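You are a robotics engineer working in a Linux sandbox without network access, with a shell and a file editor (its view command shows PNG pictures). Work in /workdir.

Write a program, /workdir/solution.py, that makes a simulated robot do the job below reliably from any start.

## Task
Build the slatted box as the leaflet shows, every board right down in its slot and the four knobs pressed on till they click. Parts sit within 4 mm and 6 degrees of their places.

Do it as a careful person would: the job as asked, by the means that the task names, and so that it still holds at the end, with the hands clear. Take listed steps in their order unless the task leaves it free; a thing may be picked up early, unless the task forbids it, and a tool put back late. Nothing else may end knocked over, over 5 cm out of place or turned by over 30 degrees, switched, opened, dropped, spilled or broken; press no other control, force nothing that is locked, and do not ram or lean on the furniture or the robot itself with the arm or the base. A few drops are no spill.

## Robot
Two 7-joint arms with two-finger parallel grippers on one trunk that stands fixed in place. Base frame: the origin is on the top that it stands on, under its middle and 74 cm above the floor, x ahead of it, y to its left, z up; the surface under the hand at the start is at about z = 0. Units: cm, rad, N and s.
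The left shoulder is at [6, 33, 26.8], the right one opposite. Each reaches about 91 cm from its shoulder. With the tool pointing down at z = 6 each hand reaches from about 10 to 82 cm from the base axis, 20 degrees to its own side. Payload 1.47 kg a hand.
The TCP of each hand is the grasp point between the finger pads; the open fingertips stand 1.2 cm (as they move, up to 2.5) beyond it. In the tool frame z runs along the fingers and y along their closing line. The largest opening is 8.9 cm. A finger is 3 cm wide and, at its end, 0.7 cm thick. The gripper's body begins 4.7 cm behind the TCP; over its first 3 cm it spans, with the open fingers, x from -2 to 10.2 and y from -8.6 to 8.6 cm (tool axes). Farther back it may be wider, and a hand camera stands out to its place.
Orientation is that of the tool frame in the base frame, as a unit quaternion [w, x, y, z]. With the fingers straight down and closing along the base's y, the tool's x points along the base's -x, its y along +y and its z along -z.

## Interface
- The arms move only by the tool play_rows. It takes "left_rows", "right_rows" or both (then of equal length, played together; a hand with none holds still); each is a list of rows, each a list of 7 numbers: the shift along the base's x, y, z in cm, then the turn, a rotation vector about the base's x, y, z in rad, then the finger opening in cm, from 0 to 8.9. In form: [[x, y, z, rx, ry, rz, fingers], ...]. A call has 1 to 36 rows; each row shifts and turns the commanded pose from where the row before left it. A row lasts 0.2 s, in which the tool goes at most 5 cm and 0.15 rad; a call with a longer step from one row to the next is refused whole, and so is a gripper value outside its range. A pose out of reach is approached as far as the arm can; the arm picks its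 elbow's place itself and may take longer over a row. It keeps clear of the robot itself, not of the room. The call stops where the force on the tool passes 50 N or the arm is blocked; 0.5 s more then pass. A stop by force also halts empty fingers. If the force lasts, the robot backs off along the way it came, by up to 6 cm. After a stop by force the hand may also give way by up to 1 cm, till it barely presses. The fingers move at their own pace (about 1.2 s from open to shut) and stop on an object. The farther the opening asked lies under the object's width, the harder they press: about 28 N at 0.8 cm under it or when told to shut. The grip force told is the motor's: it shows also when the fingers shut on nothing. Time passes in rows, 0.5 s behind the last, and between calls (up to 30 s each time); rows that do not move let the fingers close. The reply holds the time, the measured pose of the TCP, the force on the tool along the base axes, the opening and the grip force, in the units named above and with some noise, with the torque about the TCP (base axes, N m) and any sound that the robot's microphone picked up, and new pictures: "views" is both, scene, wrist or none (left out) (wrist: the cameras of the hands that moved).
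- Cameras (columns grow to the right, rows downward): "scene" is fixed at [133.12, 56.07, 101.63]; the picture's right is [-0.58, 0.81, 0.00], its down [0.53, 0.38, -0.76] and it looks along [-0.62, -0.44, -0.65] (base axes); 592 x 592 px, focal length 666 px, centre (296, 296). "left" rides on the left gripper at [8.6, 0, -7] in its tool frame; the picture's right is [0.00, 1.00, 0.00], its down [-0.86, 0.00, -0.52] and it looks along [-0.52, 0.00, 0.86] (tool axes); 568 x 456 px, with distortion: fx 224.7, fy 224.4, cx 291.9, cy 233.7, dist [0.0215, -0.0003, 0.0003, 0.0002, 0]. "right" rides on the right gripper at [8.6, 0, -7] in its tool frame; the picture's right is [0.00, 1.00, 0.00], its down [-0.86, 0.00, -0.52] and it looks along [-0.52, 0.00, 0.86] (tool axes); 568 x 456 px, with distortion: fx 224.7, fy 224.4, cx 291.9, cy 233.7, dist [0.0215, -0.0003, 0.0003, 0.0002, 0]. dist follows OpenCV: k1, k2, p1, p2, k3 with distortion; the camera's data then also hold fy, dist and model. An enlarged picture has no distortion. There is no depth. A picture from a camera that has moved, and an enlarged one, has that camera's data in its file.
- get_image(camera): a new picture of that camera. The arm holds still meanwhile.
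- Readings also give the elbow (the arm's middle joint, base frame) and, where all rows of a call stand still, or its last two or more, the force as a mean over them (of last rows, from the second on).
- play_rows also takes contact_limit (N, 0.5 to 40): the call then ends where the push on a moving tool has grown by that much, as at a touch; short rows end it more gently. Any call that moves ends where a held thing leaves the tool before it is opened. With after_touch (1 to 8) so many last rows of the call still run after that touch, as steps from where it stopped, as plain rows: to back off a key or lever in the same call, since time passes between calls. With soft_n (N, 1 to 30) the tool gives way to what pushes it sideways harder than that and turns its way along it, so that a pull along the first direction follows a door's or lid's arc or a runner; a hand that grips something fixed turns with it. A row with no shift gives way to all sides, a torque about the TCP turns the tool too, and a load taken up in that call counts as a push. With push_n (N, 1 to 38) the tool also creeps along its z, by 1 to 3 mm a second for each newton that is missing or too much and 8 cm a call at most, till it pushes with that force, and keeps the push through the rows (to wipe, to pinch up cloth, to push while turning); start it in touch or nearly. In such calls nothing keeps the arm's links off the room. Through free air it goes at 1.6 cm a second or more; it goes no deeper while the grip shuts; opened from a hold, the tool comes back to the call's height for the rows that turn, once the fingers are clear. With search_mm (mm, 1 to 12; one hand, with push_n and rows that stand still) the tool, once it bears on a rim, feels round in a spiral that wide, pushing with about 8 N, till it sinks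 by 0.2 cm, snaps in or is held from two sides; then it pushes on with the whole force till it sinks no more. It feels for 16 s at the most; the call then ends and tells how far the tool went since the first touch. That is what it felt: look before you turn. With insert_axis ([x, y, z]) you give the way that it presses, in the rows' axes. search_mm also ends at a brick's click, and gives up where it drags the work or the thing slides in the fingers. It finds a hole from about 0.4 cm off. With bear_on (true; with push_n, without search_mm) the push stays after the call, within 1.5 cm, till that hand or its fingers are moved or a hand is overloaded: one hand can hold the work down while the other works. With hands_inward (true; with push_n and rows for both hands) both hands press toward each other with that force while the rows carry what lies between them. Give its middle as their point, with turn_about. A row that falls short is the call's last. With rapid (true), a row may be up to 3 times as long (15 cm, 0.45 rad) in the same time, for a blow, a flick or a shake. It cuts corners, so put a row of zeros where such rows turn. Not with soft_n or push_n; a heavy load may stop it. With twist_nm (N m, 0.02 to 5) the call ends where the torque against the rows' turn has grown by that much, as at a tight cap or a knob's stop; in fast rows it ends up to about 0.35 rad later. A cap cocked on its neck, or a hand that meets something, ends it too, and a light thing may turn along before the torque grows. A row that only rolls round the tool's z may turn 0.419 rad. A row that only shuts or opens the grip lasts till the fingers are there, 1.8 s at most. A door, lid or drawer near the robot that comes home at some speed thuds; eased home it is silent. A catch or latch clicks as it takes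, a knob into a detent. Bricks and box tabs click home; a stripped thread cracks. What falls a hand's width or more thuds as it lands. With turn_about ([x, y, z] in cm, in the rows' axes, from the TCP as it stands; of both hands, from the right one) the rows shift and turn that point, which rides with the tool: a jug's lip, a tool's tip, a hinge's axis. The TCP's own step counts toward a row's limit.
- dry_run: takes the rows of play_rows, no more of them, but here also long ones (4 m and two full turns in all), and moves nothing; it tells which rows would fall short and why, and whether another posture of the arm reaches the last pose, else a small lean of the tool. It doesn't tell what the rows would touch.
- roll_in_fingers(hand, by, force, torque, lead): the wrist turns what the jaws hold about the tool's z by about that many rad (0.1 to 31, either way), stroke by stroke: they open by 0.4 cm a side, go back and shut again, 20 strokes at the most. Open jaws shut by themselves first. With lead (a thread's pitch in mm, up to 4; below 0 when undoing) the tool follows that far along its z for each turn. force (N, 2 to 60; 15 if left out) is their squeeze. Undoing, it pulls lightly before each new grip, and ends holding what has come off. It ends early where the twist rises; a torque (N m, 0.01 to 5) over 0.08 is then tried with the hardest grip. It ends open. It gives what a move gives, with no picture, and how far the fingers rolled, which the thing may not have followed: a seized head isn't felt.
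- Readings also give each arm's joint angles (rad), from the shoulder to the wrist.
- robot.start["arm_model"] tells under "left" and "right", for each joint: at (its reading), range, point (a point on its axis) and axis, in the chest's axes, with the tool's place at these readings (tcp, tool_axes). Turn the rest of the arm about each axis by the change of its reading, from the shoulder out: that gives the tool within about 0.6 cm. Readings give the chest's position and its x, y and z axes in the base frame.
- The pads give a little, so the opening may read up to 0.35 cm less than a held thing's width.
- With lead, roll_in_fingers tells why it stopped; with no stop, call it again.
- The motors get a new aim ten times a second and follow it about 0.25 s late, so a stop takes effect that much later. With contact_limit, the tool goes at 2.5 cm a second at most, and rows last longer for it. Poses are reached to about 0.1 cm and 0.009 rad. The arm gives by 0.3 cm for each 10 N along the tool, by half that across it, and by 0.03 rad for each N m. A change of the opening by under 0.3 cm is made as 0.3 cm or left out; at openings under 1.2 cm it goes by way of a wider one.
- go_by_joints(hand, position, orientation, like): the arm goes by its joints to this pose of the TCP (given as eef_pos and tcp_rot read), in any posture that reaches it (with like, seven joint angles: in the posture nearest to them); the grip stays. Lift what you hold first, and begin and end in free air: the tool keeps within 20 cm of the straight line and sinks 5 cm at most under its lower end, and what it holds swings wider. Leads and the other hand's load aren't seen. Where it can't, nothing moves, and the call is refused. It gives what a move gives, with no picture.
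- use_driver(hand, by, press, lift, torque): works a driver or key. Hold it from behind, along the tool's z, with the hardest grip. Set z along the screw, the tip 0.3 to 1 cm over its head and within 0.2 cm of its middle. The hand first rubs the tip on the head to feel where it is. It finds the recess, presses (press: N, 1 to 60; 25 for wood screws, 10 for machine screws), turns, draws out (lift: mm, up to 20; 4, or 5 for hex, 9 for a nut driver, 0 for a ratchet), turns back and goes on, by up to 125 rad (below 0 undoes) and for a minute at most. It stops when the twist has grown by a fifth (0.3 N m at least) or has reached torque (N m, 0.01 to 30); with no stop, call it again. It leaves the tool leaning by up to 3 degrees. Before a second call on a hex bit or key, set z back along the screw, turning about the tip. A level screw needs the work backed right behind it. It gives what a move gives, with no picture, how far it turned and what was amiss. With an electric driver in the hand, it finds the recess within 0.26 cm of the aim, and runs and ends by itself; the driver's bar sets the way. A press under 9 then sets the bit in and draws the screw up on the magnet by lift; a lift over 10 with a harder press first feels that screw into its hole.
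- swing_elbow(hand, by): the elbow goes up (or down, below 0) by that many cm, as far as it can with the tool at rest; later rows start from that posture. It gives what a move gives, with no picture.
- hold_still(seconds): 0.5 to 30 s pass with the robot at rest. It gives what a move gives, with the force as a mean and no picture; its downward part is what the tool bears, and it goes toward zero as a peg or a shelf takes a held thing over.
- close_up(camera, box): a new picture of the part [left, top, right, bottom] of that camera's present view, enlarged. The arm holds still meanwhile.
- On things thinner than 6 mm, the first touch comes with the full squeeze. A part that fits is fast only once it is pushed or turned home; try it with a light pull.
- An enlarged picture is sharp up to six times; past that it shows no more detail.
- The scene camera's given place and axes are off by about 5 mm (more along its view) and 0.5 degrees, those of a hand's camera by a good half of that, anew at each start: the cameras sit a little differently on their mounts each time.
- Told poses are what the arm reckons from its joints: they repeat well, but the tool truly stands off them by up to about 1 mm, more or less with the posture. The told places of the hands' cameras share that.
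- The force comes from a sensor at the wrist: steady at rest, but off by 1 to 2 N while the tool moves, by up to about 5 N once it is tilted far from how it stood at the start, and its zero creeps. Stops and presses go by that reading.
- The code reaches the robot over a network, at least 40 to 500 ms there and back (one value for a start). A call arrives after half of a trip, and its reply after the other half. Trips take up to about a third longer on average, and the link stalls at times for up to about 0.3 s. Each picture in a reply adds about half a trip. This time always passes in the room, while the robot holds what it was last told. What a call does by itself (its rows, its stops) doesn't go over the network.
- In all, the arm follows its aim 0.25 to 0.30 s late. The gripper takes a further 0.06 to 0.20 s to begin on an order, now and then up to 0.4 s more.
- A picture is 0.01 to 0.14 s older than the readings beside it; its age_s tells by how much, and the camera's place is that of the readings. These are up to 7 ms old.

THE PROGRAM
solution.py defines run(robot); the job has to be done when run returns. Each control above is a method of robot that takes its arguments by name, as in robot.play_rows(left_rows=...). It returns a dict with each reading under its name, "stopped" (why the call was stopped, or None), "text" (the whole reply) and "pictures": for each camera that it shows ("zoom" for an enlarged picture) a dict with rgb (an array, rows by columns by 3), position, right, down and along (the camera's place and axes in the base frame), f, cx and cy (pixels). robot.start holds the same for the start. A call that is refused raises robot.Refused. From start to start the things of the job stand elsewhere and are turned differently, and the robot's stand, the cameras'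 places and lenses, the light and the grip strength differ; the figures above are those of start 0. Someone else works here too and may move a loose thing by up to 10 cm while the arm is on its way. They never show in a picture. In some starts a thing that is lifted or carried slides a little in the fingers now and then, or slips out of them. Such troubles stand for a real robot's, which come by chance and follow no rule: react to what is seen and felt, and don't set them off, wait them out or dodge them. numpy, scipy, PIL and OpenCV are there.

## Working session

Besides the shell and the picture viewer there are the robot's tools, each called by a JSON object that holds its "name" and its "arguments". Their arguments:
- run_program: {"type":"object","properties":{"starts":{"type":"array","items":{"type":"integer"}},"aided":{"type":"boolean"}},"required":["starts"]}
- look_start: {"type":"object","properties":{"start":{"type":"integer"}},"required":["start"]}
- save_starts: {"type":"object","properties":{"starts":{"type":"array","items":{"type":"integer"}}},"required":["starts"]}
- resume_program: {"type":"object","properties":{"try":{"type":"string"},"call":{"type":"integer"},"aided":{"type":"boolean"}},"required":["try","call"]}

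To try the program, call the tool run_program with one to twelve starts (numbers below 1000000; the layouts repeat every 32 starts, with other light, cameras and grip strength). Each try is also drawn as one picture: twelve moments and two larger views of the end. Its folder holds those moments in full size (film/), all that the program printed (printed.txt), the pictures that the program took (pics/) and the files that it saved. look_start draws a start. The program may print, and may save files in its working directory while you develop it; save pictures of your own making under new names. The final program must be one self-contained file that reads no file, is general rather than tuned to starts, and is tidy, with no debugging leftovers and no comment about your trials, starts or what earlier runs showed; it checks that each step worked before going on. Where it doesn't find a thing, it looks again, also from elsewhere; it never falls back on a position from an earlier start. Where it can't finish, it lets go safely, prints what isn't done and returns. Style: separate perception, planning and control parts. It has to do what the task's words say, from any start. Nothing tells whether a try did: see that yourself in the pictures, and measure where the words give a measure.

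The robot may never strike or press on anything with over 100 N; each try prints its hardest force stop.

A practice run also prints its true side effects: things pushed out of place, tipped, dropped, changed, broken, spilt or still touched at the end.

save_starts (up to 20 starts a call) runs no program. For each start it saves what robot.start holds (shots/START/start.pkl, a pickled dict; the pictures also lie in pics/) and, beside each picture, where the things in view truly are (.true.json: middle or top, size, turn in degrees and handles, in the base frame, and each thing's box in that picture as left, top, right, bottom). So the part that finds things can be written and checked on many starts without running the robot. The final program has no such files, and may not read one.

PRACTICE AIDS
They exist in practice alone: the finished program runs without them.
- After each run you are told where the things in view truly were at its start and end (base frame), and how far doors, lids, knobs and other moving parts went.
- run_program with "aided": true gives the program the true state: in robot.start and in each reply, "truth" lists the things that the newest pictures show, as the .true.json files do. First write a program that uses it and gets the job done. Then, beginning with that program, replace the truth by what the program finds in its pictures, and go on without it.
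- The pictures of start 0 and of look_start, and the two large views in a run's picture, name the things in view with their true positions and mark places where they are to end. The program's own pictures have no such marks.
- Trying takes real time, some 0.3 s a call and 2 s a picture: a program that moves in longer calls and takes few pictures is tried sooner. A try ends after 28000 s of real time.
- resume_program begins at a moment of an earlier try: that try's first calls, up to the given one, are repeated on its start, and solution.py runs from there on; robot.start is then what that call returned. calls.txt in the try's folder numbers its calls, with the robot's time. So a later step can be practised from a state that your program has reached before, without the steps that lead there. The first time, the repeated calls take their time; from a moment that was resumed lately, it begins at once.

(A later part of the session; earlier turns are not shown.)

```bash
cd /workdir && sed -n 1,300p src/c_perception.py
```

```text
# ======================================================================================================
# Perception: shapes are found by their colours, then laid onto the edges in the pictures
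# ======================================================================================================

# The hue of each paint as (log R/G, log B/G), with the table taken as white.
HUES = {"plain": (0.0, 0.0), "wood": (0.21, -0.32), "teal": (-0.22, -0.05), "sage": (-0.20, -0.18),
        "mint": (-0.41, -0.27), "cream": (0.06, -0.15), "pink": (0.43, 0.11)}
PAINTS = set(HUES) - {"plain"}
EDGE_STEP = 4.0               # pixels between the points at which an outline is checked

# How far a pose may be off, as three shifts (cm) and three turns (rad) in its own axes.
ON_TABLE = (2.0, 2.0, 0.08, 0.003, 0.003, 0.2)
ON_MOUNT = (0.3, 0.3, 0.3, 0.006, 0.006, 0.006)
IN_SLOT = (0.25, 0.08, 0.05, 0.015, 0.004, 0.015)
ALONG_SLOT = (1.0, 0.02, 0.02, 0.002, 0.002, 0.002)
IN_HAND = (0.2, 0.04, 0.4, 0.004, 0.05, 0.004)
LET_GO = (0.1, 0.1, 0.4, 0.01, 0.015, 0.01)
FALLEN = (0.7, 0.7, 0.7, 0.15, 0.15, 0.15)
AS_FOUND = (0.2, 0.2, 0.2, 0.02, 0.02, 0.02)
FLAT = (2.0, 2.0, 0.02, 0.001, 0.001, 0.2)
FIXED = (1e-6,) * 6
SWINGS = (0, -10, 10, -22, 22, -36, 36, -50, 50, -65, 65, -80, 80)    # of a part about the line of the fingers
SWELL = 0.02                  # by which all edges in a picture may show too far out or in


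@dataclass
class Camera:
    """What has been learnt about a camera: how it truly sits on its mount, and its colour cast."""
    mount: np.ndarray
    cast: np.ndarray | None = None


class View:
    """An undistorted picture and where it was taken from; `blockers` stand in front of the lens."""

    def __init__(self, camera, picture, blockers=()):
        self.camera, self.blockers = camera, list(blockers)
        self.rgb = picture["rgb"].astype(np.float32)
        self.focal = picture["f"]
        self.centre = np.array([picture["cx"], picture["cy"]]) - 0.5
        self.told = np.eye(4)
        self.told[:3] = np.column_stack([picture[key] for key in ("right", "down", "along", "position")])

    @property
    def pose(self):
        return self.told @ self.camera.mount

    def project(self, points):
        """The pixels and the depths of points."""
        local = apply(inverse(self.pose), points)
        return self.centre + self.focal * local[..., :2] / np.maximum(local[..., 2:], 0.1), local[..., 2]

    def rays(self, pixels):
        rays = np.column_stack([(pixels - self.centre) / self.focal, np.ones(len(pixels))]) @ self.pose[:3, :3].T
        return rays / np.linalg.norm(rays, axis=1)[:, None]

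    def contains(self, pixels, margin=4):
        return ((pixels > margin) & (pixels < np.array(self.rgb.shape[1::-1]) - margin)).all(-1)

    def trace(self, pixels, scene):
        """For each pixel the distance, the thing and the colour that ought to show there."""
        rays = self.rays(pixels)
        distance = np.full(len(rays), np.inf)
        owner, colour = np.full(len(rays), None), np.full(len(rays), "plain", object)
        for thing in [*scene, *self.blockers]:
            into = inverse(thing.pose)
            origin, local_rays = apply(into, self.pose[:3, 3]), rays @ into[:3, :3].T
            for solid in thing.solids:
                entry = solid.entry(origin, local_rays)
                nearer = entry < distance
                distance[nearer], owner[nearer], colour[nearer] = entry[nearer], thing, solid.colour
        return distance, owner, colour

    def mask_without(self, things):
        """Zero where these things show, one elsewhere."""
        mask = np.ones(self.rgb.shape[:2], np.float32)
        for thing in things:
            for solid in thing.solids:
                pixels, depth = self.project(apply(thing.pose, solid.skin))
                if (depth > 1).sum() > 2:
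                    cv2.fillConvexPoly(mask, cv2.convexHull(pixels[depth > 1].astype(np.int32)), 0)
        return cv2.erode(mask, np.ones((5, 5)))

    @cached_property
    def hue(self):
        level = np.log(cv2.GaussianBlur(self.rgb, (0, 0), 0.9) + 4)
        hue = level[..., [0, 2]] - level[..., [1]]
        if self.camera.cast is None:
            table = self.project(np.mgrid[40:70, -45:45, 0:1].reshape(3, -1).T)[0]
            table = table[self.contains(table)][None]
            brightness = sample(level[..., 1], table)[0]
            self.camera.cast = np.median(sample(hue, table)[0][brightness > np.percentile(brightness, 30)], axis=0)
        return hue - self.camera.cast

    @cached_property
    def likeness(self):
        """For each paint, how likely each pixel is to show it."""
        odds = {paint: (1 + (hue_gap(self.hue, paint) / 0.11) ** 2) ** -4 for paint in HUES}
        total = sum(odds.values()) + 1e-4
        return {paint: (value / total).astype(np.float32) for paint, value in odds.items()}


def hue_gap(hues, paint):
    """How far hues lie from a paint's, which deepens in the shade."""
    pure = np.array(HUES[paint], np.float32)
    shade = np.clip(hues @ pure / (pure @ pure + 1e-9), 0.85, 1.5)
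    return np.linalg.norm(hues - shade[..., None] * pure, axis=-1)


def sample(image, pixels):
    return cv2.remap(np.ascontiguousarray(image), pixels.astype(np.float32), None, cv2.INTER_LINEAR,
                     borderMode=cv2.BORDER_REPLICATE)


def walk_round(view, ring):
    """Points at even steps of pixels round a closed line, and its outward normals in the picture."""
    pixels, depth = view.project(ring)
    sides = np.roll(pixels, -1, 0) - pixels
    lengths = np.linalg.norm(sides, axis=1) + 1e-9
    ends = np.cumsum(lengths)
    stations = np.arange(EDGE_STEP / 2, ends[-1], EDGE_STEP)
    side = np.searchsorted(ends, stations)
    share = 1 - (ends[side] - stations) / lengths[side]
    after = (side + 1) % len(ring)
    share = share * depth[side] / (share * depth[side] + (1 - share) * depth[after])
    points = ring[side] + share[:, None] * (ring[after] - ring[side])
    sense = np.sign(cv2.contourArea(pixels.astype(np.float32), oriented=True))
    return points, sense * np.column_stack([sides[side, 1], -sides[side, 0]]) / lengths[side, None]


@dataclass
class Edge:
    """A stretch of a thing's outline in a view."""
    points: np.ndarray
    normals: np.ndarray       # outward, in the picture
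    paint: str
    backdrop: np.ndarray | None     # the hues beyond it; None round a hole in the paint


def outline(view, thing, scene):
    """The edges of a thing that ought to show in a view."""
    loops = []
    for solid in thing.solids:
        corners = apply(thing.pose, solid.corners)
        pixels, depth = view.project(corners)
        if solid.colour in PAINTS and depth.min() > 1:
            hull = cv2.convexHull(pixels.astype(np.float32), returnPoints=False)[:, 0]
            loops.append((corners[hull], solid.colour, False))
    for rim in HOLES.get(thing.kind, []) if loops else []:
        rim = apply(thing.pose, rim)
        if unit(np.cross(rim[1] - rim[0], rim[2] - rim[1])) @ unit(view.pose[:3, 3] - rim[0]) > 0.25:
            loops.append((rim, thing.solids[0].colour, True))
    for ring, paint, is_hole in loops:
        points, normals = walk_round(view, ring)
        inside = view.contains(view.project(points)[0], margin=6)
        points, normals = points[inside], normals[inside]
        if len(points):
            pixels = view.project(points)[0]
            traced = view.trace(np.vstack([pixels - 1.5 * normals, pixels + 3 * normals]), scene)
            (_, beyond), (owner, neighbour), (within, without) = (np.split(values, 2) for values in traced)
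            if is_hole:
                shows = (owner == thing) & (neighbour == thing)
            else:
                shows = (owner == thing) & (within == paint) & (without != paint) & (without != "hand")
                shows &= beyond > np.linalg.norm(points - view.pose[:3, 3], axis=1) - 1.0
            if shows.any():
                backdrop = np.array([HUES.get(colour, HUES["plain"]) for colour in without[shows]])
                yield Edge(points[shows], normals[shows], paint, None if is_hole else backdrop)


def find_edge(view, edge, reach):
    """Where, within `reach` along the normals, the paint really ends: the pixels, and whether it does."""
    pixels, depth = view.project(edge.points)
    span = np.clip(reach * view.focal / depth, 2.5, 60)[:, None]
    steps = np.arange(-int(span.max()) - 6, int(span.max()) + 7)
    lines = pixels[:, None] + steps[None, :, None] * edge.normals[:, None]
    profile = sample(view.rgb, lines)
    slope = gaussian_filter1d(profile, 0.9, axis=1, order=1)
    contrast = np.linalg.norm(slope, axis=2) / (gaussian_filter1d(profile.mean(2), 2.0, axis=1) + 40)
    gap = hue_gap(sample(view.hue, lines), edge.paint)
    if edge.backdrop is None:
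        ending = np.roll(1 - gap / 0.3, -3, axis=1) * (slope.sum(2) > 0)
    else:
        match = np.maximum(1 - gap / (hue_gap(edge.backdrop, edge.paint)[:, None] + 0.02), 0)
        match = gaussian_filter1d(match, 0.8, axis=1)
        ending = np.roll(match, 3, axis=1) - np.roll(match, -3, axis=1)
    peaks = (contrast >= np.roll(contrast, 1, axis=1)) & (contrast >= np.roll(contrast, -1, axis=1))
    usable = peaks & (np.abs(steps) <= span) & (ending > 0.25) & (contrast > 0.025) & view.contains(lines)
    merit = np.where(usable, ending * np.sqrt(contrast) / (1 + (steps / span) ** 2), 0)
    rows, best = np.arange(len(pixels)), np.clip(merit.argmax(1), 1, len(steps) - 2)
    before, at, after = (contrast[rows, best + k] for k in (-1, 0, 1))
    exact = steps[best] + np.clip(0.5 * (before - after) / np.minimum(before - 2 * at + after, -1e-9), -0.5, 0.5)
    return pixels + exact[:, None] * edge.normals, merit.max(1) > 0


def fit(views, things, scene, spread, reach=1.0, pivot=None, calibrate=False):
    """Moves things as one body, about the pivot or the first of them, till their outlines meet the edges.

    With `calibrate` the views' camera is moved on its mount as well.
    """
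    start = (things[0].pose if pivot is None else pivot).copy()
    relative = [inverse(start) @ thing.pose for thing in things]
    camera = views[0].camera
    mount, body, state = camera.mount, start, np.zeros(12 + len(views))
    stiffness = np.r_[spread, ON_MOUNT if calibrate else FIXED, [SWELL] * len(views)] ** -2.0
    for span in np.geomspace(reach, 0.12, 3 + int(3 * reach)):
        matches = []
        for view, thing in itertools.product(views, things):
            for edge in outline(view, thing, scene):
                targets, found = find_edge(view, edge, span)
                matches.append((view, apply(inverse(body), edge.points[found]), edge.normals[found], targets[found]))
        for _ in range(4):
            curvature, gradient = np.diag(stiffness), stiffness * state
            for view, points, normals, targets in matches:
                into_view = inverse(view.pose) @ body
                local = apply(into_view, points)
                pixel = local[:, 2] / view.focal
                swell = np.tile([other is view for other in views], (len(points), 1))
                miss = (normals * (view.centre + local[:, :2] / pixel[:, None] - targets)).sum(1) * pixel
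                miss += swell @ state[12:]
                pull = np.column_stack([normals, -(normals * local[:, :2]).sum(1) / local[:, 2]])
                own_pull = pull @ into_view[:3, :3]
                slopes = np.hstack([own_pull, np.cross(points, own_pull), -pull, -np.cross(local, pull), swell])
                weights = 2 * pixel / (0.025 ** 2 + (0.3 * pixel) ** 2)
                weights /= (1 + (miss / (span / 3 + pixel / 2)) ** 2) ** 2
                curvature = curvature + slopes.T @ (weights[:, None] * slopes)
                gradient = gradient + slopes.T @ (weights * miss)
            state = state - np.linalg.solve(curvature, gradient)
            body = start @ small_motion(state[:6])
            if calibrate:
                camera.mount = mount @ small_motion(state[6:12])
        for thing, place in zip(things, relative):
            thing.pose = body @ place


def outline_met(views, things, scene):
    """How many cm of the things' outlines ought to show in the views, and how many of them do.

    An edge isn't missed where the picture is overexposed.
    """
    due = met = 0.0
    for view, thing in itertools.product(views, things):
        for edge in outline(view, thing, scene):
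            pixels, depth = view.project(edge.points)
            found = find_edge(view, edge, 0.12)[1]
            glaring = sample(view.rgb, (pixels - 2 * edge.normals)[None])[0].max(1) > 248
            due += EDGE_STEP * depth[found | ~glaring].sum() / view.focal
            met += EDGE_STEP * depth[found].sum() / view.focal
    return due, met


def agreement(views, things, scene):
    """The share of the things' outlines that the views bear out; zero if too little of them shows."""
    due, met = outline_met(views, things, scene)
    return met / due if due > 2.0 else 0.0


def best_coloured(views, part, poses, others, lead=0.0):
    """That of the poses of a part which the colours in the views bear out best; the first has a lead in square cm."""
    guesses, scores = [Thing(part.kind, pose, part.solids) for pose in poses], np.zeros(len(poses))
    scores[0] = lead
    for view in views:
        pixels = 3 * np.argwhere(view.mask_without(guesses)[::3, ::3].T == 0)
        area = (3 * view.project(part.middle)[1] / view.focal) ** 2
        distance, _, backdrop = view.trace(pixels, others)
        for k, guess in enumerate(guesses):
            nearest, _, colours = view.trace(pixels, [guess])
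            colours = np.where(nearest < distance, colours, backdrop)
            for colour in set(colours):
                likeness = view.likeness[{"tenon": "wood", "hand": "plain"}.get(colour, colour)]
                scores[k] += area * likeness.T[tuple(pixels[colours == colour].T)].sum()
    return poses[scores.argmax()]


def likely_poses(views, things, others, count):
    """The poses on the table of the first thing at which the things, as one body, best match their colours.

    Colours that the others account for are left out.
    """
    cell, margin = 0.5, 60
    grid = np.mgrid[15:85:cell, -70:70:cell].transpose(1, 2, 0)
    marks = [(point, solid.colour) for thing in things for solid in thing.solids if solid.colour in PAINTS
             for point in apply(inverse(things[0].pose) @ thing.pose, solid.marks)]
    marks = [marks[i] for i in np.random.default_rng(0).permutation(len(marks))[:200]]
    masks = [view.mask_without([*others, *view.blockers]) for view in views]

    @lru_cache(None)
    def layer(height, paint):
        total, seen = 0.06, 0.3
        for view, mask in zip(views, masks):
            pixels, depth = view.project(np.dstack([grid, np.full(grid.shape[:2], height)]))
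            shows = view.contains(pixels) * (depth > 1) * sample(mask, pixels)
            painted = 0.7 * view.likeness[paint] + 0.3 * (1 - view.likeness["plain"])
            total, seen = total + shows * sample(painted, pixels), seen + shows
        return np.pad((total / seen).astype(np.float32), margin)

    yaws = [0] if things[0].kind == "knob" else range(0, 360, 5)
    scores = np.zeros((len(yaws), *grid.shape[:2]), np.float32)
```

```bash
cd /workdir && sed -n 301,600p src/c_perception.py
```

```text
    for score, yaw in zip(scores, yaws):
        for (x, y, z), (_, colour) in zip(apply(frame(yaw=yaw), [point for point, _ in marks]), marks):
            i, j = margin + round(x / cell), margin + round(y / cell)
            score += layer(round(2 * z) / 2, colour)[i:i + grid.shape[0], j:j + grid.shape[1]]
    poses = []
    for _ in range(count):
        k, i, j = np.unravel_index(scores.argmax(), scores.shape)
        poses.append(frame([*grid[i, j], 0], yaws[k]))
        like = np.abs(wrap(np.array(yaws) - yaws[k])) < 25
        scores[like, max(i - 5, 0):i + 6, max(j - 5, 0):j + 6] = 0
    return poses


def paint_evidence(view, points, paint, others):
    """How much a view speaks for a paint at points, or against it; zero where other things hide or explain it."""
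    pixels = np.dstack(np.meshgrid(*(np.arange(0, size, 2) for size in view.rgb.shape[1::-1])))
    distance, owner, colour = view.trace(pixels.reshape(-1, 2), others)
    distance[(colour == paint) | [thing is not None and thing.kind == "leaflet" for thing in owner]] = 0
    telling = cv2.erode(np.minimum(distance, 1000).reshape(pixels.shape[:2]), np.ones((3, 3)))
    pixels, depth = view.project(points)
    shows = view.contains(pixels) & (depth > 1)
    shows &= np.linalg.norm(points - view.pose[:3, 3], axis=-1) < sample(telling, pixels / 2) + 0.5
    return shows * (sample(view.likeness[paint], pixels) - 0.4)


def likely_falls(views, part, others, count):
    """The poses, however turned, at which a part best fills the space where the views show its paint."""
    cell, low, shape = 0.5, np.array([10, -75, -0.25]), np.array([160, 300, 32])
    cells = low + cell * np.moveaxis(np.indices(shape), 0, -1)
    paint, middle = part.solids[0].colour, np.array([0, 0, part.height / 2])
    evidence = sum(paint_evidence(view, cells.reshape(shape[0], -1, 3), paint, others) for view in views)
    evidence = evidence.reshape(shape)
    evidence[..., 0] = -1
    rng, swarm = np.random.default_rng(0), 400
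    marks = rng.permutation(np.vstack([solid.marks for solid in part.solids if solid.colour == paint]))[:120] - middle

    def merit_of(middles, turns):
        points = middles[:, None] + marks @ turns.as_matrix().transpose(0, 2, 1)
        indices = np.clip(np.round((points - low) / cell).astype(int), 0, shape - 1)
        return evidence[tuple(indices.T)].mean(0)

    weights = np.maximum(evidence, 0).ravel() ** 4 + 1e-12
    middles = rng.choice(cells.reshape(-1, 3), swarm, p=weights / weights.sum())
    turns = Rotation.from_quat(rng.normal(size=(swarm, 4)))
    merits = merit_of(middles, turns)
    for boldness in np.geomspace(1, 0.03, 400):
        tried = (middles + rng.normal(0, 2.0 * boldness, (swarm, 3)),
                 Rotation.from_rotvec(rng.normal(0, 0.6 * boldness, (swarm, 3))) * turns)
        gains = merit_of(*tried) - merits
        better = gains > 0
        middles[better], turns[better], merits[better] = tried[0][better], tried[1][better], (merits + gains)[better]
    poses = []
    for best in np.argsort(-merits):
        pose = small_motion(np.r_[middles[best], turns[best].as_rotvec()]) @ frame(-middle)
        if len(poses) < count and not any(is_near(pose @ frame(yaw=turn), other, 2.0, 25)
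                                          for other in poses for turn in FITTING_TURNS[part.kind]):
            poses.append(pose)
    return poses


def knob_lies(knob, pose):
    """The ways in which a knob may lie about at this pose; they differ mainly in where its socket shows."""
    middle = np.array([0, 0, knob.height / 2])
    return [frame(apply(pose, middle), yaw, lean) @ frame(-middle)
            for lean, yaws in ((0, 1), (105, 9), (155, 4)) for yaw in np.arange(yaws) * 360 / yaws]


def carry_along(things, pose):
    """Moves things as one body so that the first comes to the pose."""
    motion = pose @ inverse(things[0].pose)
    for thing in things:
        thing.pose = motion @ thing.pose


def ranked(views, things, others, poses, spread):
    """Fits things as one body from each of these poses of the first: (agreement, fitted pose), best first."""
    before, scene, results = things[0].pose, [*things, *others], []
    for pose in poses:
        carry_along(things, pose)
        fit(views, things, scene, spread, reach=1.5)
        due, met = outline_met(views, things, scene)
        results.append((2 * met - due, met / max(due, 5.0), things[0].pose))
    carry_along(things, before)
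    return [result[1:] for result in sorted(results, key=lambda result: -result[0])]


def locate(views, things, others, count=4):
    """Looks for things that stand together anywhere on the table: (agreement, pose of the first), best first."""
    return ranked(views, things, others, likely_poses(views, things, others, count), ON_TABLE)


def rest_on_table(part):
    lowest = part.corners()[:, 2].min()
    if lowest < 0.3:
        part.pose = shifted(part.pose, (0, 0, -lowest))


def best_lie(views, part, others, poses):
    """Fits a fallen part from each of these poses: (agreement, pose) of the best that neither floats nor is sunk."""
    for share, pose in ranked(views, [part], others, poses, FALLEN):
        lying = Thing(part.kind, pose)
        rest_on_table(lying)
        if -0.62 < min(lying.corners()[:, 2].min(), gap_between(lying, others)) < 1.2:
            return share, lying.pose
    return 0.0, poses[0]


def tell_ends_apart(views, part, others):
    """Turns a post end over end if its pin shows where its tenon was thought to be."""
    if part.kind == "post":
        flipped = part.pose @ frame((0, 0, POST_TENON + POST_TOP), roll=180)
        part.pose = best_coloured(views, part, [part.pose, flipped], others, lead=0.2)


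def groove_turn(view, post, scene):
    """By how much a post has to be turned for its grooves to be where they show; None if that isn't plain."""
    def shade(xs, ys):
        spots = apply(post.pose, [(x, y, POST_TOP) for x in xs for y in ys])
        pixels = view.project(spots)[0]
        shows = view.contains(pixels) & (view.trace(pixels, [t for t in scene if t is not post])[0]
                                         > np.linalg.norm(spots - view.pose[:3, 3], axis=1))
        return np.log(sample(view.rgb, pixels[None])[0] + 4) if shows.all() else None

    deep, across = np.linspace(0.8, 1.15, 3), np.linspace(-0.55, 0.0, 4)
    corners = shade((-1.1, -0.95, 0.95, 1.1), (-1.1, -0.95, 0.95, 1.1))
    merits = {}
    for turn, (sx, sy) in {0: (1, 1), 90: (-1, 1), 180: (-1, -1), -90: (1, -1)}.items():
        grooves = [shade(sx * deep, sy * across), shade(sx * across, sy * deep)]
        if corners is None or any(groove is None for groove in grooves):
            return None
        merits[turn] = min(np.median(np.linalg.norm(groove - np.median(corners, axis=0), axis=1)) for groove in grooves)
    best, second = sorted(merits, key=merits.get, reverse=True)[:2]
    return best if merits[best] > 1.5 * merits[second] + 0.05 else None


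def flattened(pose):
    return frame((*pose[:2, 3], 0), yaw_of(pose))


class Scene:
    """All that is known to be on the table or in a hand."""

    def __init__(self):
        self.things = []

    def of_kind(self, kind):
        return [thing for thing in self.things if thing.kind == kind]

    def group(self, thing):
        """The things that stand or move together with this one, the lowest first."""
        base = thing.support or thing
        return [base, *(other for other in self.things if other.support is base)]

    def apart_from(self, things):
        return [thing for thing in self.things if thing not in things]

    def discover(self, views, kind):
        """Takes note of the floor board, the leaflet or a holder with its parts, if the views show it."""
        base = Thing(kind, frame())
        depth, slots = HOLDERS.get(kind, (0, ()))
        group = [base, *(Thing(part, frame(place), PLAIN_POST if part == "post" else None,
                               Seat(part, frame(place), base, depth, FITTING_TURNS[part])) for part, place in slots)]
        share, pose = locate(views, group, self.things)[0]
        if share > 0.55:
            carry_along(group, pose)
            self.things += group

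    def discover_knobs(self, views):
        """Takes note of the knobs on the table that weren't known."""
        for share, pose in locate(views, [Thing("knob", frame())], self.things, count=10):
            if share > 0.7 and all(np.linalg.norm((pose - knob.pose)[:3, 3]) > 2 for knob in self.of_kind("knob")):
                self.things.append(Thing("knob", flattened(pose), seat=table_seat(flattened(pose))))

    def track(self, views, thing, reach=1.2):
        """Brings the pose of a thing and its group up to date; False if it isn't about where it was."""
        group = self.group(thing)
        before = group[0].pose
        carry_along(group, flattened(before))
        fit(views, group, self.things, ON_TABLE, reach)
        if agreement(views, group, self.things) > (0.45 if is_near(group[0].pose, before, 0.4, 1.5) else 0.65):
            return True
        carry_along(group, before)
        return False

    def relocate(self, views, thing):
        """Finds a thing and its group that have been moved; False if the views don't show them."""
        group = self.group(thing)
        poses = [pose for share, pose in locate(views, group, self.apart_from(group), count=6) if share > 0.65]
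        if poses:
            alike = [pose for pose in poses if np.linalg.norm((pose - poses[0])[:2, 3]) < 0.7]
            carry_along(group, min(alike, key=lambda pose: abs(yaw_of(inverse(group[0].pose) @ pose))))
        return bool(poses)

    def calibrate(self, views, floor):
        """Learns from views of the floor board how their camera sits on its mount; False if they disagree."""
        camera, before = views[0].camera, floor.pose
        floor.pose = flattened(before)
        fit(views, [floor], self.things, FLAT, reach=2.0, calibrate=True)
        if all(agreement([view], [floor], self.things) > 0.8 for view in views):
            return True
        camera.mount, floor.pose = np.eye(4), before
        return False

    def align(self, view, things, reach=0.8):
        """Corrects this one view by things whose poses are known; False if they don't show as they should."""
        known, view.camera = view.camera, replace(view.camera)
        fit([view], things, self.things, FIXED, reach, calibrate=True)
        if agreement([view], things, self.things) > 0.5:
            return True
        view.camera = known
        return False

    def follow_in_hand(self, views, part, tool):
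        """Corrects the pose of a part that may have slid or swung in the fingers."""
        believed, poses = part.pose, []
        for swing in (0,) if part.kind == "knob" else SWINGS:
            part.pose = tool @ frame(pitch=swing) @ inverse(tool) @ believed
            fit(views, [part], self.things, IN_HAND, reach=1.2, pivot=tool)
            share = agreement(views, [part], self.things)
            if share > 0.85 and not swing:
                return
            if share > 0.35 or not swing:
                poses.append(part.pose if share > 0.35 else believed)
        part.pose = best_coloured(views, part, poses, self.apart_from([part]), lead=0.5)

    def find_seated(self, views, part, seat, lost):
        """Takes note if a part, lost at this pose, has dropped into a seat; a holder's long slot lets it slide."""
        before, others = part.pose, self.apart_from([part])
        turn = min(seat.turns, key=lambda turn: abs(wrap(yaw_of(inverse(seat.pose) @ lost) - turn)))
        part.pose = seat.pose @ frame(yaw=turn)
        if seat.support.kind in ("board holder", "slat holder"):
            along = [part.pose @ frame((shift, 0, 0)) for shift in (0, -1, 1, -2, 2, -3, 3)]
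            poses = [pose for _, pose in ranked(views, [part], others, along, ALONG_SLOT)]
            part.pose = best_coloured(views, part, poses, others)
        elif seat.support.kind == "post holder":
            part.solids = PLAIN_POST
        if self.misfit(views, part) < 0.8:
            part.seat = seat
            return True
        part.pose = before
        return False

    def find_fallen(self, views, part, least_share):
        """Finds a part however it lies; False if the views don't show it."""
        others = self.apart_from([part])
        part.solids = PLAIN_POST if part.kind == "post" else part.solids
        share, pose = best_lie(views, part, others, likely_falls(views, part, others, 10))
        if part.kind == "knob":
            share, pose = best_lie(views, part, others, knob_lies(part, pose))
        if share < least_share:
            return False
        if part.kind.endswith("slat") and pose[2, 2] < 0:     # it is the same either way up
            pose = pose @ frame((0, 0, SLAT_HEIGHT), roll=180)
        part.pose, part.seat = pose, None
        tell_ends_apart(views, part, others)
        if part.kind == "knob" and lean_of(part.pose) < 20 and part.position[2] < 0.8:
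            part.pose = flattened(part.pose)
            part.seat = table_seat(part.pose)
        return True

    def refit(self, views, part):
        """Corrects the pose of a part that is in no seat; False if it doesn't show about there."""
        fit(views, [part], self.things, AS_FOUND)
        tell_ends_apart(views, part, self.apart_from([part]))
        rest_on_table(part)
        return agreement(views, [part], self.things) > 0.5

    def read_grooves(self, view):
        for post in self.things:
            if post.solids is PLAIN_POST and post.seat:
                turn = groove_turn(view, post, self.things)
                if turn is not None:
                    post.pose, post.solids = post.pose @ frame(yaw=turn), SHAPES["post"]

    def misfit(self, views, part, least_share=0.55):
        """How far a part shows from where it is believed to be; infinite if it doesn't show there."""
        believed, corners = part.pose, part.corners()
        fit(views, [part], self.things, LET_GO, reach=1.0)
        share, shifts = agreement(views, [part], self.things), part.corners() - corners
        part.pose = believed
        return max(np.linalg.norm(shifts.mean(0)), shifts[:, 2].max()) if share > least_share else np.inf
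```

```bash
cd /workdir && cat src/d_planning.py
```

```text
# ======================================================================================================
# Planning: which hand takes which part to which seat, with what grasp and along what way
# ======================================================================================================

SIDES = ("left", "right")
SHOULDERS = {"left": np.array([6, 33, 26.8]), "right": np.array([6, -33, 26.8])}
UPPER_ARM, FOREARM = 29.8, 35.1
ELBOW_CRANK = 0.178           # rad by which the elbow lies ahead of the upper arm's axis
STRETCH_RANGE = (13.0, 63.0)  # of the wrist from the shoulder
TWIST_LIMIT = 146.0           # of the hand against the arm
CARRY_HEIGHT = 24.5           # of the TCP: what it carries is clear of the box and the holders
KNOB_CARRY_HEIGHT = 18.0
HIGH_WAY = 40.0               # a height of the TCP that is clear of everything
TILTS = {0: 0.0, 10: 0.6, 20: 1.6, 30: 3.5, 38: 7.0, -10: 1.5, -20: 3.0, -30: 5.0}    # and what they cost
STOPOVER_COST = 7.0
SETBACK_COST = 6.0            # of trying again what has failed
MEETING_POINT = (48, 0, 27)   # where one hand passes a part to the other
FAR_LIMIT = 66.0              # nothing is dragged farther out than this, toward the table's edge
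LEG_ROWS = 16                 # a way of more rows is split, so that the elbow can be raised in between


# Where a part that lies flat is taken across its edges: the middle between the fingers, and the width there.
SLAT_RIMS = [((x, 0, 2.3), 4.0) for x in (-6, -3, 0, 3, 6)]
RIMS = {"post": [((0, 0, z), POST_WIDTH) for z in (2.9, 4.4, 6.5, 8.5)],
        "divider": [((x, 0, 5.2), 8.0) for x in (-4.9, 4.9)],
        "end board": [((x, 0, 2.8), 5.6) for x in (-0.7, 0.7)], "green slat": SLAT_RIMS, "cream slat": SLAT_RIMS}


def other_side(side):
    return SIDES[1 - SIDES.index(side)]


def bearing(side, position):
    return np.degrees(np.arctan2(*(np.asarray(position) - SHOULDERS[side])[[1, 0]]))


def twist(side, tool):
    return wrap(heading_of(tool) - bearing(side, tool[:3, 3]))


def wrist_of(side, tool):
    behind = tool[:3, 3] - 24.7 * tool[:3, 2]
    inward = SHOULDERS[side] - behind
    inward = inward - (inward @ tool[:3, 2]) * tool[:3, 2]
    return behind + 7.6 * inward / np.linalg.norm(inward)


def stretch_of(side, tool):
    return np.linalg.norm(wrist_of(side, tool) - SHOULDERS[side])


def drawn_in(side, tool, stretch):
    """The pose, shifted level toward the shoulder as far as it needs to stretch the arm no more than this."""
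    inward = apply(frame(yaw=bearing(side, wrist_of(side, tool))), (-0.25, 0, 0))
    for _ in range(200):
        if stretch_of(side, tool) <= stretch:
            break
        tool = shifted(tool, inward)
    return tool


def strain(side, tool):
    """How awkward a pose of the tool is for an arm; infinite out of its reach."""
    stretch, turn = stretch_of(side, tool), abs(twist(side, tool))
    if not STRETCH_RANGE[0] <= stretch <= STRETCH_RANGE[1] or turn > TWIST_LIMIT or tool[2, 2] > -0.55:
        return np.inf
    near_limits = 20 * max(stretch + 1.3 - STRETCH_RANGE[1], 0) + 2 * max(turn + 7 - TWIST_LIMIT, 0)
    return (turn / 100) ** 2 + (max(stretch - 55, 0) / 5) ** 2 + near_limits


def top_elbow(side, tool):
    """Where the elbow is when it is as high as it can be."""
    shoulder, wrist = SHOULDERS[side], wrist_of(side, tool)
    stretch = np.linalg.norm(wrist - shoulder)
    along = (wrist - shoulder) / stretch
    up = np.array([0, 0, 1]) - along[2] * along
    out = (stretch ** 2 + UPPER_ARM ** 2 - FOREARM ** 2) / (2 * stretch)
    return shoulder + out * along + np.sqrt(max(UPPER_ARM ** 2 - out ** 2, 0)) * up / np.linalg.norm(up)


def arm_room(side, tool, points):
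    """How much room points leave to an arm with its elbow up: enough from one on, none at zero.

    The shoulder's housing stands out to the arm's left; its rim is also taken as it stands when the elbow drifts.
    """
    shoulder, elbow, wrist = SHOULDERS[side], top_elbow(side, tool), wrist_of(side, tool)
    left = np.cross((0, 0, 1), wrist - shoulder)
    left /= np.linalg.norm(left)
    upper = Rotation.from_rotvec(-ELBOW_CRANK * left).apply(elbow - shoulder) / UPPER_ARM
    links = [*np.linspace(shoulder + 3.5 * left, shoulder + UPPER_ARM * upper, 14), *np.linspace(elbow, wrist, 10)[:-2]]
    rim = 3.5 * np.cross(left, upper) + 5.8 * left + 2.8 * upper
    rims = [shoulder + apply(frame(yaw=drift), rim) for drift in (-15, 0, 15)]
    return min((cdist(points, links).min() - 5.0) / 2.5, (cdist(points, rims).min() - 2.6) / 1.2)


def crowding(side, tool, opening, obstacles, load=None):
    """What it costs that the arm, the hand or its load come close to things; infinite where they touch."""
    bodies = [Thing("hand", tool, [*hand_shape(opening), CAMERA_HOUSING])]
    if bodies[0].corners()[:, 2].min() < 0:
        return np.inf
    if load:
        bodies.append(Thing(load[0].kind, tool @ inverse(load[1].pose)))
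    stands = [thing for thing in obstacles if thing.kind == "leaflet"]
    others = [thing for thing in obstacles if thing not in stands]
    room = min([arm_room(side, tool, stand.skin()) for stand in stands] + [1.0])
    for body in bodies:
        room = min(room, gap_between(body, stands) / 1.2, gap_between(body, others) / 0.25) if room > 0 else room
    return 30 * (1 - room) if room > 0 else np.inf


@dataclass(eq=False)
class Grasp:
    """A way to hold a part."""
    cost: float
    pose: np.ndarray          # of the tool, in the part's frame
    tilt: float               # of the tool, where the part is put down
    width: float              # of the part between the fingers
    by_rims: bool = False     # with the fingertips right down on what the part lies on

    @property
    def opening(self):
        return round(min(self.width + 1.6, 8.9), 1) if self.width else 0


def grasps(kind):
    """The ways to hold a kind of part for putting it in its place."""
    for tilt, cost in TILTS.items():
        lowest = fingertip_drop(THICKNESS, tilt)
        if kind == "post":
            for heading in (0, 90, 180, 270):
                yield Grasp(cost, tool_pose((0, 0, 9.4), heading, tilt), tilt, POST_WIDTH)
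                yield Grasp(cost + 0.5, tool_pose((0, 0, 10.2), heading, tilt), tilt, POST_WIDTH)
        elif kind == "knob":
            yield Grasp(cost, tool_pose((0, 0, lowest + 0.2), 0, tilt), tilt, KNOB_WIDTH)
        elif kind in ("divider", "end board"):
            yield Grasp(cost, tool_pose((0, 0, 8.2), 0, tilt), tilt, THICKNESS)
            yield Grasp(cost + 12, tool_pose((0, 0, lowest + 7.8), 0, tilt), tilt, THICKNESS)
        else:
            for offset, extra in ((3.2, 0.0), (4.2, 0.4), (5.2, 1.0), (6.2, 2.0), (-3.2, 4.0)):
                yield Grasp(cost + extra, tool_pose((offset, 0, lowest + 2.25), 0, tilt), tilt, THICKNESS)
                yield Grasp(cost + extra + 0.5, tool_pose((offset, 0, lowest + 2.6), 0, tilt), tilt, THICKNESS)


def slot_grasps(kind):
    """The ways to hold a kind of part for standing it in any slot."""
    for grasp, offset in itertools.product(grasps(kind), (0, -2, 2, -4, 4)):
        if offset == 0 or kind in ("divider", "end board"):
            yield replace(grasp, cost=grasp.cost + abs(offset) / 2, pose=shifted(grasp.pose, (offset, 0, 0)))


def rim_grasps(kind):
    """The ways to pick up a kind of part that lies flat."""
    for (middle, width), sense, tilt in itertools.product(RIMS[kind], (-90, 90), (0, 20, -20, 30)):
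        if kind == "post":
            depth, squares = width / 2, [tool_pose(middle, heading, tilt=sense) for heading in (0, 90, 180, 270)]
        else:
            depth, squares = THICKNESS / 2, [tool_pose(middle, 0, roll=sense)]
        lowest = fingertip_drop(width, tilt)
        for square in squares:
            yield Grasp(2 * TILTS[tilt], square @ frame((0, 0, depth - lowest - 0.15), pitch=tilt), tilt, width, True)


def righting_grasps(knob):
    """The ways to pick up a fallen knob, each with the tilt that then stands it up, or else lays it on its side."""
    steepest, ground, waist = max(TILTS), knob.corners()[:, 2].min(), apply(knob.pose, (0, 0, 0.7))
    for heading, tilt in itertools.product(range(0, 360, 10), (0, 20, -20, steepest, -steepest)):
        tool = tool_pose(waist, heading, tilt)
        depth = (ground + fingertip_drop(KNOB_WIDTH, tilt) + 0.2 - waist[2]) / tool[2, 2]
        held = inverse(knob.pose) @ tool @ frame((0, 0, depth))
        upright = tilt_of(held)
        stands_up = abs(upright) < steepest + KNOB_TIPS_BACK
        wanted = upright if stands_up else upright - np.copysign(KNOB_ON_SIDE, upright)
        righting = np.clip(wanted, -steepest, steepest)
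        if abs(roll_of(held)) < 6:
            cost = abs(tilt) / 20 + abs(wanted - righting) / 3 + (0 if stands_up else 40)
            yield Grasp(cost, held, righting, KNOB_WIDTH)


def carry_height(kind):
    return KNOB_CARRY_HEIGHT if kind == "knob" else CARRY_HEIGHT


def hover_over(kind, tool):
    """Where the tool comes down from to this pose: the steepest way between the fingers, to a knob along itself."""
    way = tool[:3, 2] if kind == "knob" and tool[2, 3] < 5 else (0, 0, 1) - tool[2, 1] * tool[:3, 1]
    return shifted(tool, way / way[2] * (carry_height(kind) - tool[2, 3])) if abs(way[2]) > 0.3 else tool


def best_turn(side, kind, grasp, pose, turns, obstacles):
    """The best of the turns of a part at this pose for the hand to come down on it: (cost, turn)."""
    tools = {turn: pose @ frame(yaw=turn) @ grasp.pose for turn in turns}
    ways = {turn: (tool, hover_over(kind, tool)) for turn, tool in tools.items()}
    best = (np.inf, 0)
    for effort, turn in sorted((max(strain(side, tool) for tool in way), turn) for turn, way in ways.items()):
        cost = effort
        for tool in np.linspace(*ways[turn], 5):
            if cost < best[0]:
                cost = max(cost, effort + crowding(side, tool, grasp.opening, obstacles))
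        best = min(best, (cost, turn))
    return best


@dataclass
class Transfer:
    """A hand's taking of a part to a seat; the part is first turned as its symmetry allows."""
    cost: float
    side: str
    part: Thing
    seat: Seat | None
    grasp: Grasp
    pick_turn: float
    second_grasp: Grasp | None = None     # with which the other hand takes the part over on the way


def setback_cost(part_or_seat, side, grasp):
    return SETBACK_COST * part_or_seat.setbacks.count((side, grasp.tilt))


def best_transfer(things, parts, seat):
    """The easiest way to bring one of the parts to the seat with one hand; None if there is none."""
    best = None
    for side, grasp in itertools.product(SIDES, sorted(grasps(seat.kind), key=lambda way: way.cost)):
        cost = grasp.cost + setback_cost(seat, side, grasp)
        limit = best.cost if best else np.inf
        if cost < limit:
            others = [thing for thing in things if thing not in parts]
            cost += best_turn(side, seat.kind, grasp, seat.pose, seat.turns, others)[0]
        for part in parts if cost < limit else ():
            others = [thing for thing in things if thing is not part]
            extra, turn = best_turn(side, part.kind, grasp, part.pose, SYMMETRY[part.kind], others)
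            extra += setback_cost(part, side, grasp)
            if cost + extra < limit:
                best, limit = Transfer(cost + extra, side, part, seat, grasp, turn), cost + extra
    return best


def bare_spots(things):
    """Places on the table with nothing near them, the roomiest first."""
    spots = np.array([(x, y, 0.0) for x in (36, 44, 52, 60) for y in range(-24, 25, 6)])
    rooms = cdist(spots[:, :2], np.vstack([thing.skin() for thing in things])[:, :2]).min(1)
    return [frame(spots[i]) for i in np.argsort(-rooms) if rooms[i] > 4.5]


def over_bare_spot(side, things):
    """A pose from which a hand can come down on the table, with as much room as it can reach."""
    tools = [tool_pose((*spot[:2, 3], CARRY_HEIGHT), 0) for spot in bare_spots(things)]
    return next((tool for tool in tools if strain(side, tool) < 2), own_side(side, 40, 20, CARRY_HEIGHT))


def stopovers(things, kind, free_seats):
    """Where a part may be put down, to be taken on with another grasp or hand."""
    if kind == "knob":
        return [table_seat(spot) for spot in bare_spots(things)]
    return [replace(seat, turns=FITTING_TURNS[kind]) for seat in free_seats]


def occupants(seat, parts):
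    return [part for part in parts if part.seat and part.distance(apply(seat.pose, [(0, 0, 1)]))[0] < 0.1]


def plan_for_seat(things, parts, seat, other_seats):
    """The first transfer on the way to filling the seat, and the cost of the whole way."""
    direct = best_transfer(things, parts, seat)
    best = (direct.cost if direct else np.inf, direct)
    if best[0] < STOPOVER_COST:
        return best
    for stop in stopovers(things, seat.kind, other_seats):
        waiting = Thing(seat.kind, stop.pose, seat=stop)
        second = best_transfer([*things, waiting], [waiting], seat)
        first = second and STOPOVER_COST + second.cost < best[0] and best_transfer(things, parts, stop)
        if first and STOPOVER_COST + first.cost + second.cost < best[0]:
            best = (STOPOVER_COST + first.cost + second.cost, first)
    return best


def next_transfer(things, parts, seats, free_seats):
    """What to do next to fill the seats with the parts: the hardest comes first, while others can be stopovers."""
    plans = [plan_for_seat(things, occupants(seat, parts) or parts, seat,
                           [other for other in free_seats if other is not seat])
             for seat in [seat for seat in seats if seat in free_seats] or seats]
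    plans = [plan for plan in plans if plan[1]]
    return max(plans, key=lambda plan: plan[0])[1] if plans else None


def best_meeting(side, first, second):
    """Where a hand best passes on a part, each hand coming down on it from its own side: (cost, pose of the part)."""
    held = {side: first, other_side(side): second}
    left, right = (held[side].pose for side in SIDES)
    up, leftward = -unit(left[:3, 2] + right[:3, 2]), unit(right[:3, 2] - left[:3, 2])
    middle = np.eye(4)
    middle[:3] = np.column_stack([np.cross(leftward, up), leftward, up, (left + right)[:3, 3] / 2])
    poses = [frame(MEETING_POINT, yaw) @ inverse(middle) for yaw in range(-45, 46, 15)]
    return min(((sum(strain(side, pose @ held[side].pose) for side in SIDES), pose) for pose in poses),
               key=lambda meeting: meeting[0])


def hands_apart(first, second):
    """Whether two hands can hold a part at once, and the second can come up to it."""
    def hand(grasp, opening, back=0.0):
        return Thing("hand", grasp.pose @ frame((0, 0, -back)), [*hand_shape(opening), CAMERA_HOUSING])

    others = [hand(second, second.opening, back) for back in (0, 3, 6)]
    return gap_between(hand(first, first.opening), others) > 0.8


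def pickups(things, part, ways, turns):
    """The transfers, still without a seat, in which a fallen part is taken in one of these ways, easiest first."""
    others, transfers = [thing for thing in things if thing is not part], []
    for side, grasp in itertools.product(SIDES, ways):
        effort, turn = best_turn(side, part.kind, grasp, part.pose, turns, things if grasp.by_rims else others)
        if effort < np.inf:
            cost = effort + grasp.cost + setback_cost(part, side, grasp)
            transfers.append(Transfer(cost, side, part, None, grasp, turn))
    return sorted(transfers, key=lambda transfer: transfer.cost)


def rescue(things, part, seats):
    """The easiest way to stand a fallen post or board in one of the seats, with one hand or both, if there is one."""
    kind, others = part.kind, [thing for thing in things if thing is not part]
    if kind == "knob":
        return None
    upright = sorted(slot_grasps(kind), key=lambda grasp: grasp.cost)

    @lru_cache(None)
    def easiest_seat(side, grasp):
        return min(((best_turn(side, kind, grasp, seat.pose, seat.turns, others)[0], seat) for seat in seats),
                   key=lambda choice: choice[0], default=(np.inf, None))

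    best = None
    for pickup in pickups(things, part, [*upright, *rim_grasps(kind)], SYMMETRY[kind]):
        first, passed_on = pickup.grasp, pickup.grasp.by_rims
        for second in upright if passed_on else [first]:
            cost = pickup.cost + passed_on * (STOPOVER_COST + second.cost)
            limit = best.cost if best else np.inf
            if passed_on and cost < limit:
                cost += best_meeting(pickup.side, first, second)[0]
            if cost < limit and (not passed_on or hands_apart(first, second)):
                extra, seat = easiest_seat(other_side(pickup.side) if passed_on else pickup.side, second)
                if cost + extra < limit:
                    best = replace(pickup, cost=cost + extra, seat=seat, second_grasp=second if passed_on else None)
    return best


def next_effort(side, laid, grasp, others):
    """What it will cost to go on with a part that this hand lays down: to right a knob, or to take it with the other."""
    if laid.kind != "knob":
        return min(best_turn(other_side(side), laid.kind, grasp, laid.pose, SYMMETRY[laid.kind], others)[0], 10)
    if lean_of(laid.pose) < KNOB_TIPS_BACK:
        return 0
    ways = sorted(righting_grasps(laid), key=lambda way: way.cost)[:2]
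    return min([pickup.cost for pickup in pickups([laid, *others], laid, ways, (0,))] + [60])


def laying_down(things, part):
    """The easiest way to lay a fallen part in the open, so that it is easy to go on from there, if there is one."""
    kind, others = part.kind, [thing for thing in things if thing is not part]
    ways, turns = (righting_grasps(part), (0,)) if kind == "knob" else (rim_grasps(kind), SYMMETRY[kind])
    for pickup in pickups(things, part, ways, turns)[:20]:
        side, grasp = pickup.side, pickup.grasp
        laid = tool_pose((0, 0, fingertip_drop(grasp.width, grasp.tilt) + 0.2), 0, grasp.tilt) @ inverse(grasp.pose)
        laid = shifted(laid, -Thing(kind, laid).middle * (1, 1, 0))
        best = (np.inf, None)
        for spot, yaw in itertools.product(bare_spots(others)[:8], range(0, 360, 30)):
            lying = Thing(kind, spot @ frame(yaw=yaw) @ laid)
            effort = best_turn(side, kind, grasp, lying.pose, (0,), others)[0]
            if effort < best[0] and gap_between(lying, others) > 2:
                best = min(best, (effort + next_effort(side, lying, grasp, others), lying), key=lambda way: way[0])
        if best[1]:
            return replace(pickup, seat=Seat(kind, best[1].pose, None, 0.0, (0,)))
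    return None


def clear_shifts(part, others):
    """The ways to slide a part over the table without running into things, those that free it most first."""
    def slid(shift):
        return Thing(part.kind, shifted(part.pose, np.add(shift, (0, 0, 0.5))))

    skins, ways = np.vstack([thing.skin() for thing in others])[:, :2], []
    least_gap, farthest = min(gap_between(slid(0), others), 0), part.corners()[:, 0].max()
    for yaw in range(0, 360, 20):
        for distance in (1.5, 3, 4.5, 6, 7.5, 9):
            shift = apply(frame(yaw=yaw), (distance, 0, 0))
            if gap_between(slid(shift), others) < least_gap or shift[0] > max(FAR_LIMIT - farthest, 0.1):
                break
            room = min(cdist(slid(shift).skin()[:, :2], skins).min(), 5)
            ways.append((room + distance / 10 - np.linalg.norm((part.middle + shift - MEETING_POINT)[:2]) / 4, shift))
    return [shift for _, shift in sorted(ways, key=lambda way: -way[0])]


def dragging(things, part):
    """How the shut fingertips can drag a fallen part into the open: (side, tool on it, shift), or None."""
    others, above = [thing for thing in things if thing is not part], part.middle + (0, 0, 20)
    origin, down = apply(inverse(part.pose), above), -part.pose[2:3, :3]
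    top = frame(above - (0, 0, min(solid.entry(origin, down)[0] for solid in part.solids)))
    for shift in clear_shifts(part, others)[:12]:
        best = (np.inf,)
        for side, tilt in itertools.product(SIDES, TILTS):
            tip = (-np.clip(tilt / 12, -1.3, 1.3), 0, fingertip_reach(0))
            touch = Grasp(TILTS[tilt], tool_pose((0, 0, 0.1), 0, tilt) @ frame(np.negative(tip)), tilt, 0)
            cost, turn = best_turn(side, part.kind, touch, top, range(0, 360, 30), others)
            tool = top @ frame(yaw=turn) @ touch.pose
            cost += touch.cost + max(strain(side, pose) + crowding(side, pose, 0, others)
                                     for pose in np.linspace(tool, shifted(tool, shift), 4))
            if cost < best[0]:
                best = (cost, side, tool, shift)
        if best[0] < np.inf:
            return best[1:]
    return None


def sweep(side, start, goal, stride=3.5):
    """Poses in reach from the start to the goal, eased at both ends; the hand turns the way its joint allows."""
    ends = np.array([[*tool[:3, 3], bearing(side, tool[:3, 3]) + twist(side, tool), tilt_of(tool), roll_of(tool)]
                     for tool in (start, goal)])
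    change = ends[1] - ends[0]
    strides = max(np.linalg.norm(change[:3]) / stride, np.linalg.norm(change[3:]) / 7.5)
    speeds = np.array([min(k + 1, int(strides) + 3 - k, 2) for k in range(int(strides) + 3)], float)
    between = ends[0] + np.cumsum(speeds)[:-1, None] / speeds.sum() * change
    stretch = max(STRETCH_RANGE[1], stretch_of(side, start), stretch_of(side, goal)) + 0.2
    return [drawn_in(side, tool_pose(row[:3], *row[3:]), stretch) for row in between] + [goal]


def aloft(side, tool):
    return drawn_in(side, at_height(tool, HIGH_WAY), STRETCH_RANGE[1] - 1)


def route(side, start, goal, opening, obstacles, load=None):
    """Stations between two poses at carrying height or above: straight, else round the leaflet's stand or over it."""
    def ahead(tool):
        return shifted(tool, (max(50 - tool[0, 3], 0), 0, 0))

    def cost_of(stations):
        poses = [pose for leg in zip([start, *stations], stations) for pose in sweep(side, *leg)]
        return max(crowding(side, pose, opening, stands, load) for pose in poses[1:-1])

    stands = [thing for thing in obstacles if thing.kind == "leaflet"]
    best = (np.inf, [goal])
    for detour in ([], [ahead(goal)], [ahead(start)], [ahead(start), ahead(goal)],
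                   [aloft(side, start), aloft(side, goal)]):
        if best[0] > 0:
            best = min(best, (cost_of([*detour, goal]), [*detour, goal]), key=lambda way: way[0])
    stations = []
    for leg in zip([start, *best[1]], best[1]):
        poses = sweep(side, *leg)
        stations += [poses[stretch[-1]] for stretch in np.array_split(range(len(poses)), 1 + len(poses) // LEG_ROWS)]
    return stations


def viewpoint(side, target, turn, height):
    """A pose of the tool in reach, turned so against the arm, from which its camera looks at the target."""
    tilt = 15.0
    heading = bearing(side, target) + turn
    offset = 6.5 - (height + 9 - target[2]) * np.tan(np.radians(31 - tilt))
    tool = shifted(tool_pose((*target[:2], height), heading, tilt), apply(frame(yaw=heading), (-offset, 0, 0)))
    return drawn_in(side, tool, STRETCH_RANGE[1] - 3)


def own_side(side, x, y, z, heading=0.0, tilt=0.0):
    """A pose given for the left hand, mirrored for the right."""
    sign = 1 if side == "left" else -1
    return tool_pose((x, sign * y, z), sign * heading, tilt)


RESTS = {side: own_side(side, 36, 50, 32) for side in SIDES}
LOOKOUTS = [{side: own_side(side, *pose) for side in SIDES}
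            for pose in ((54, 27, 36, 0, 5), (42, 44, 38, 0, 5), (62, 14, 33, 0, 15), (52, 30, 36, 90, 0))]
```

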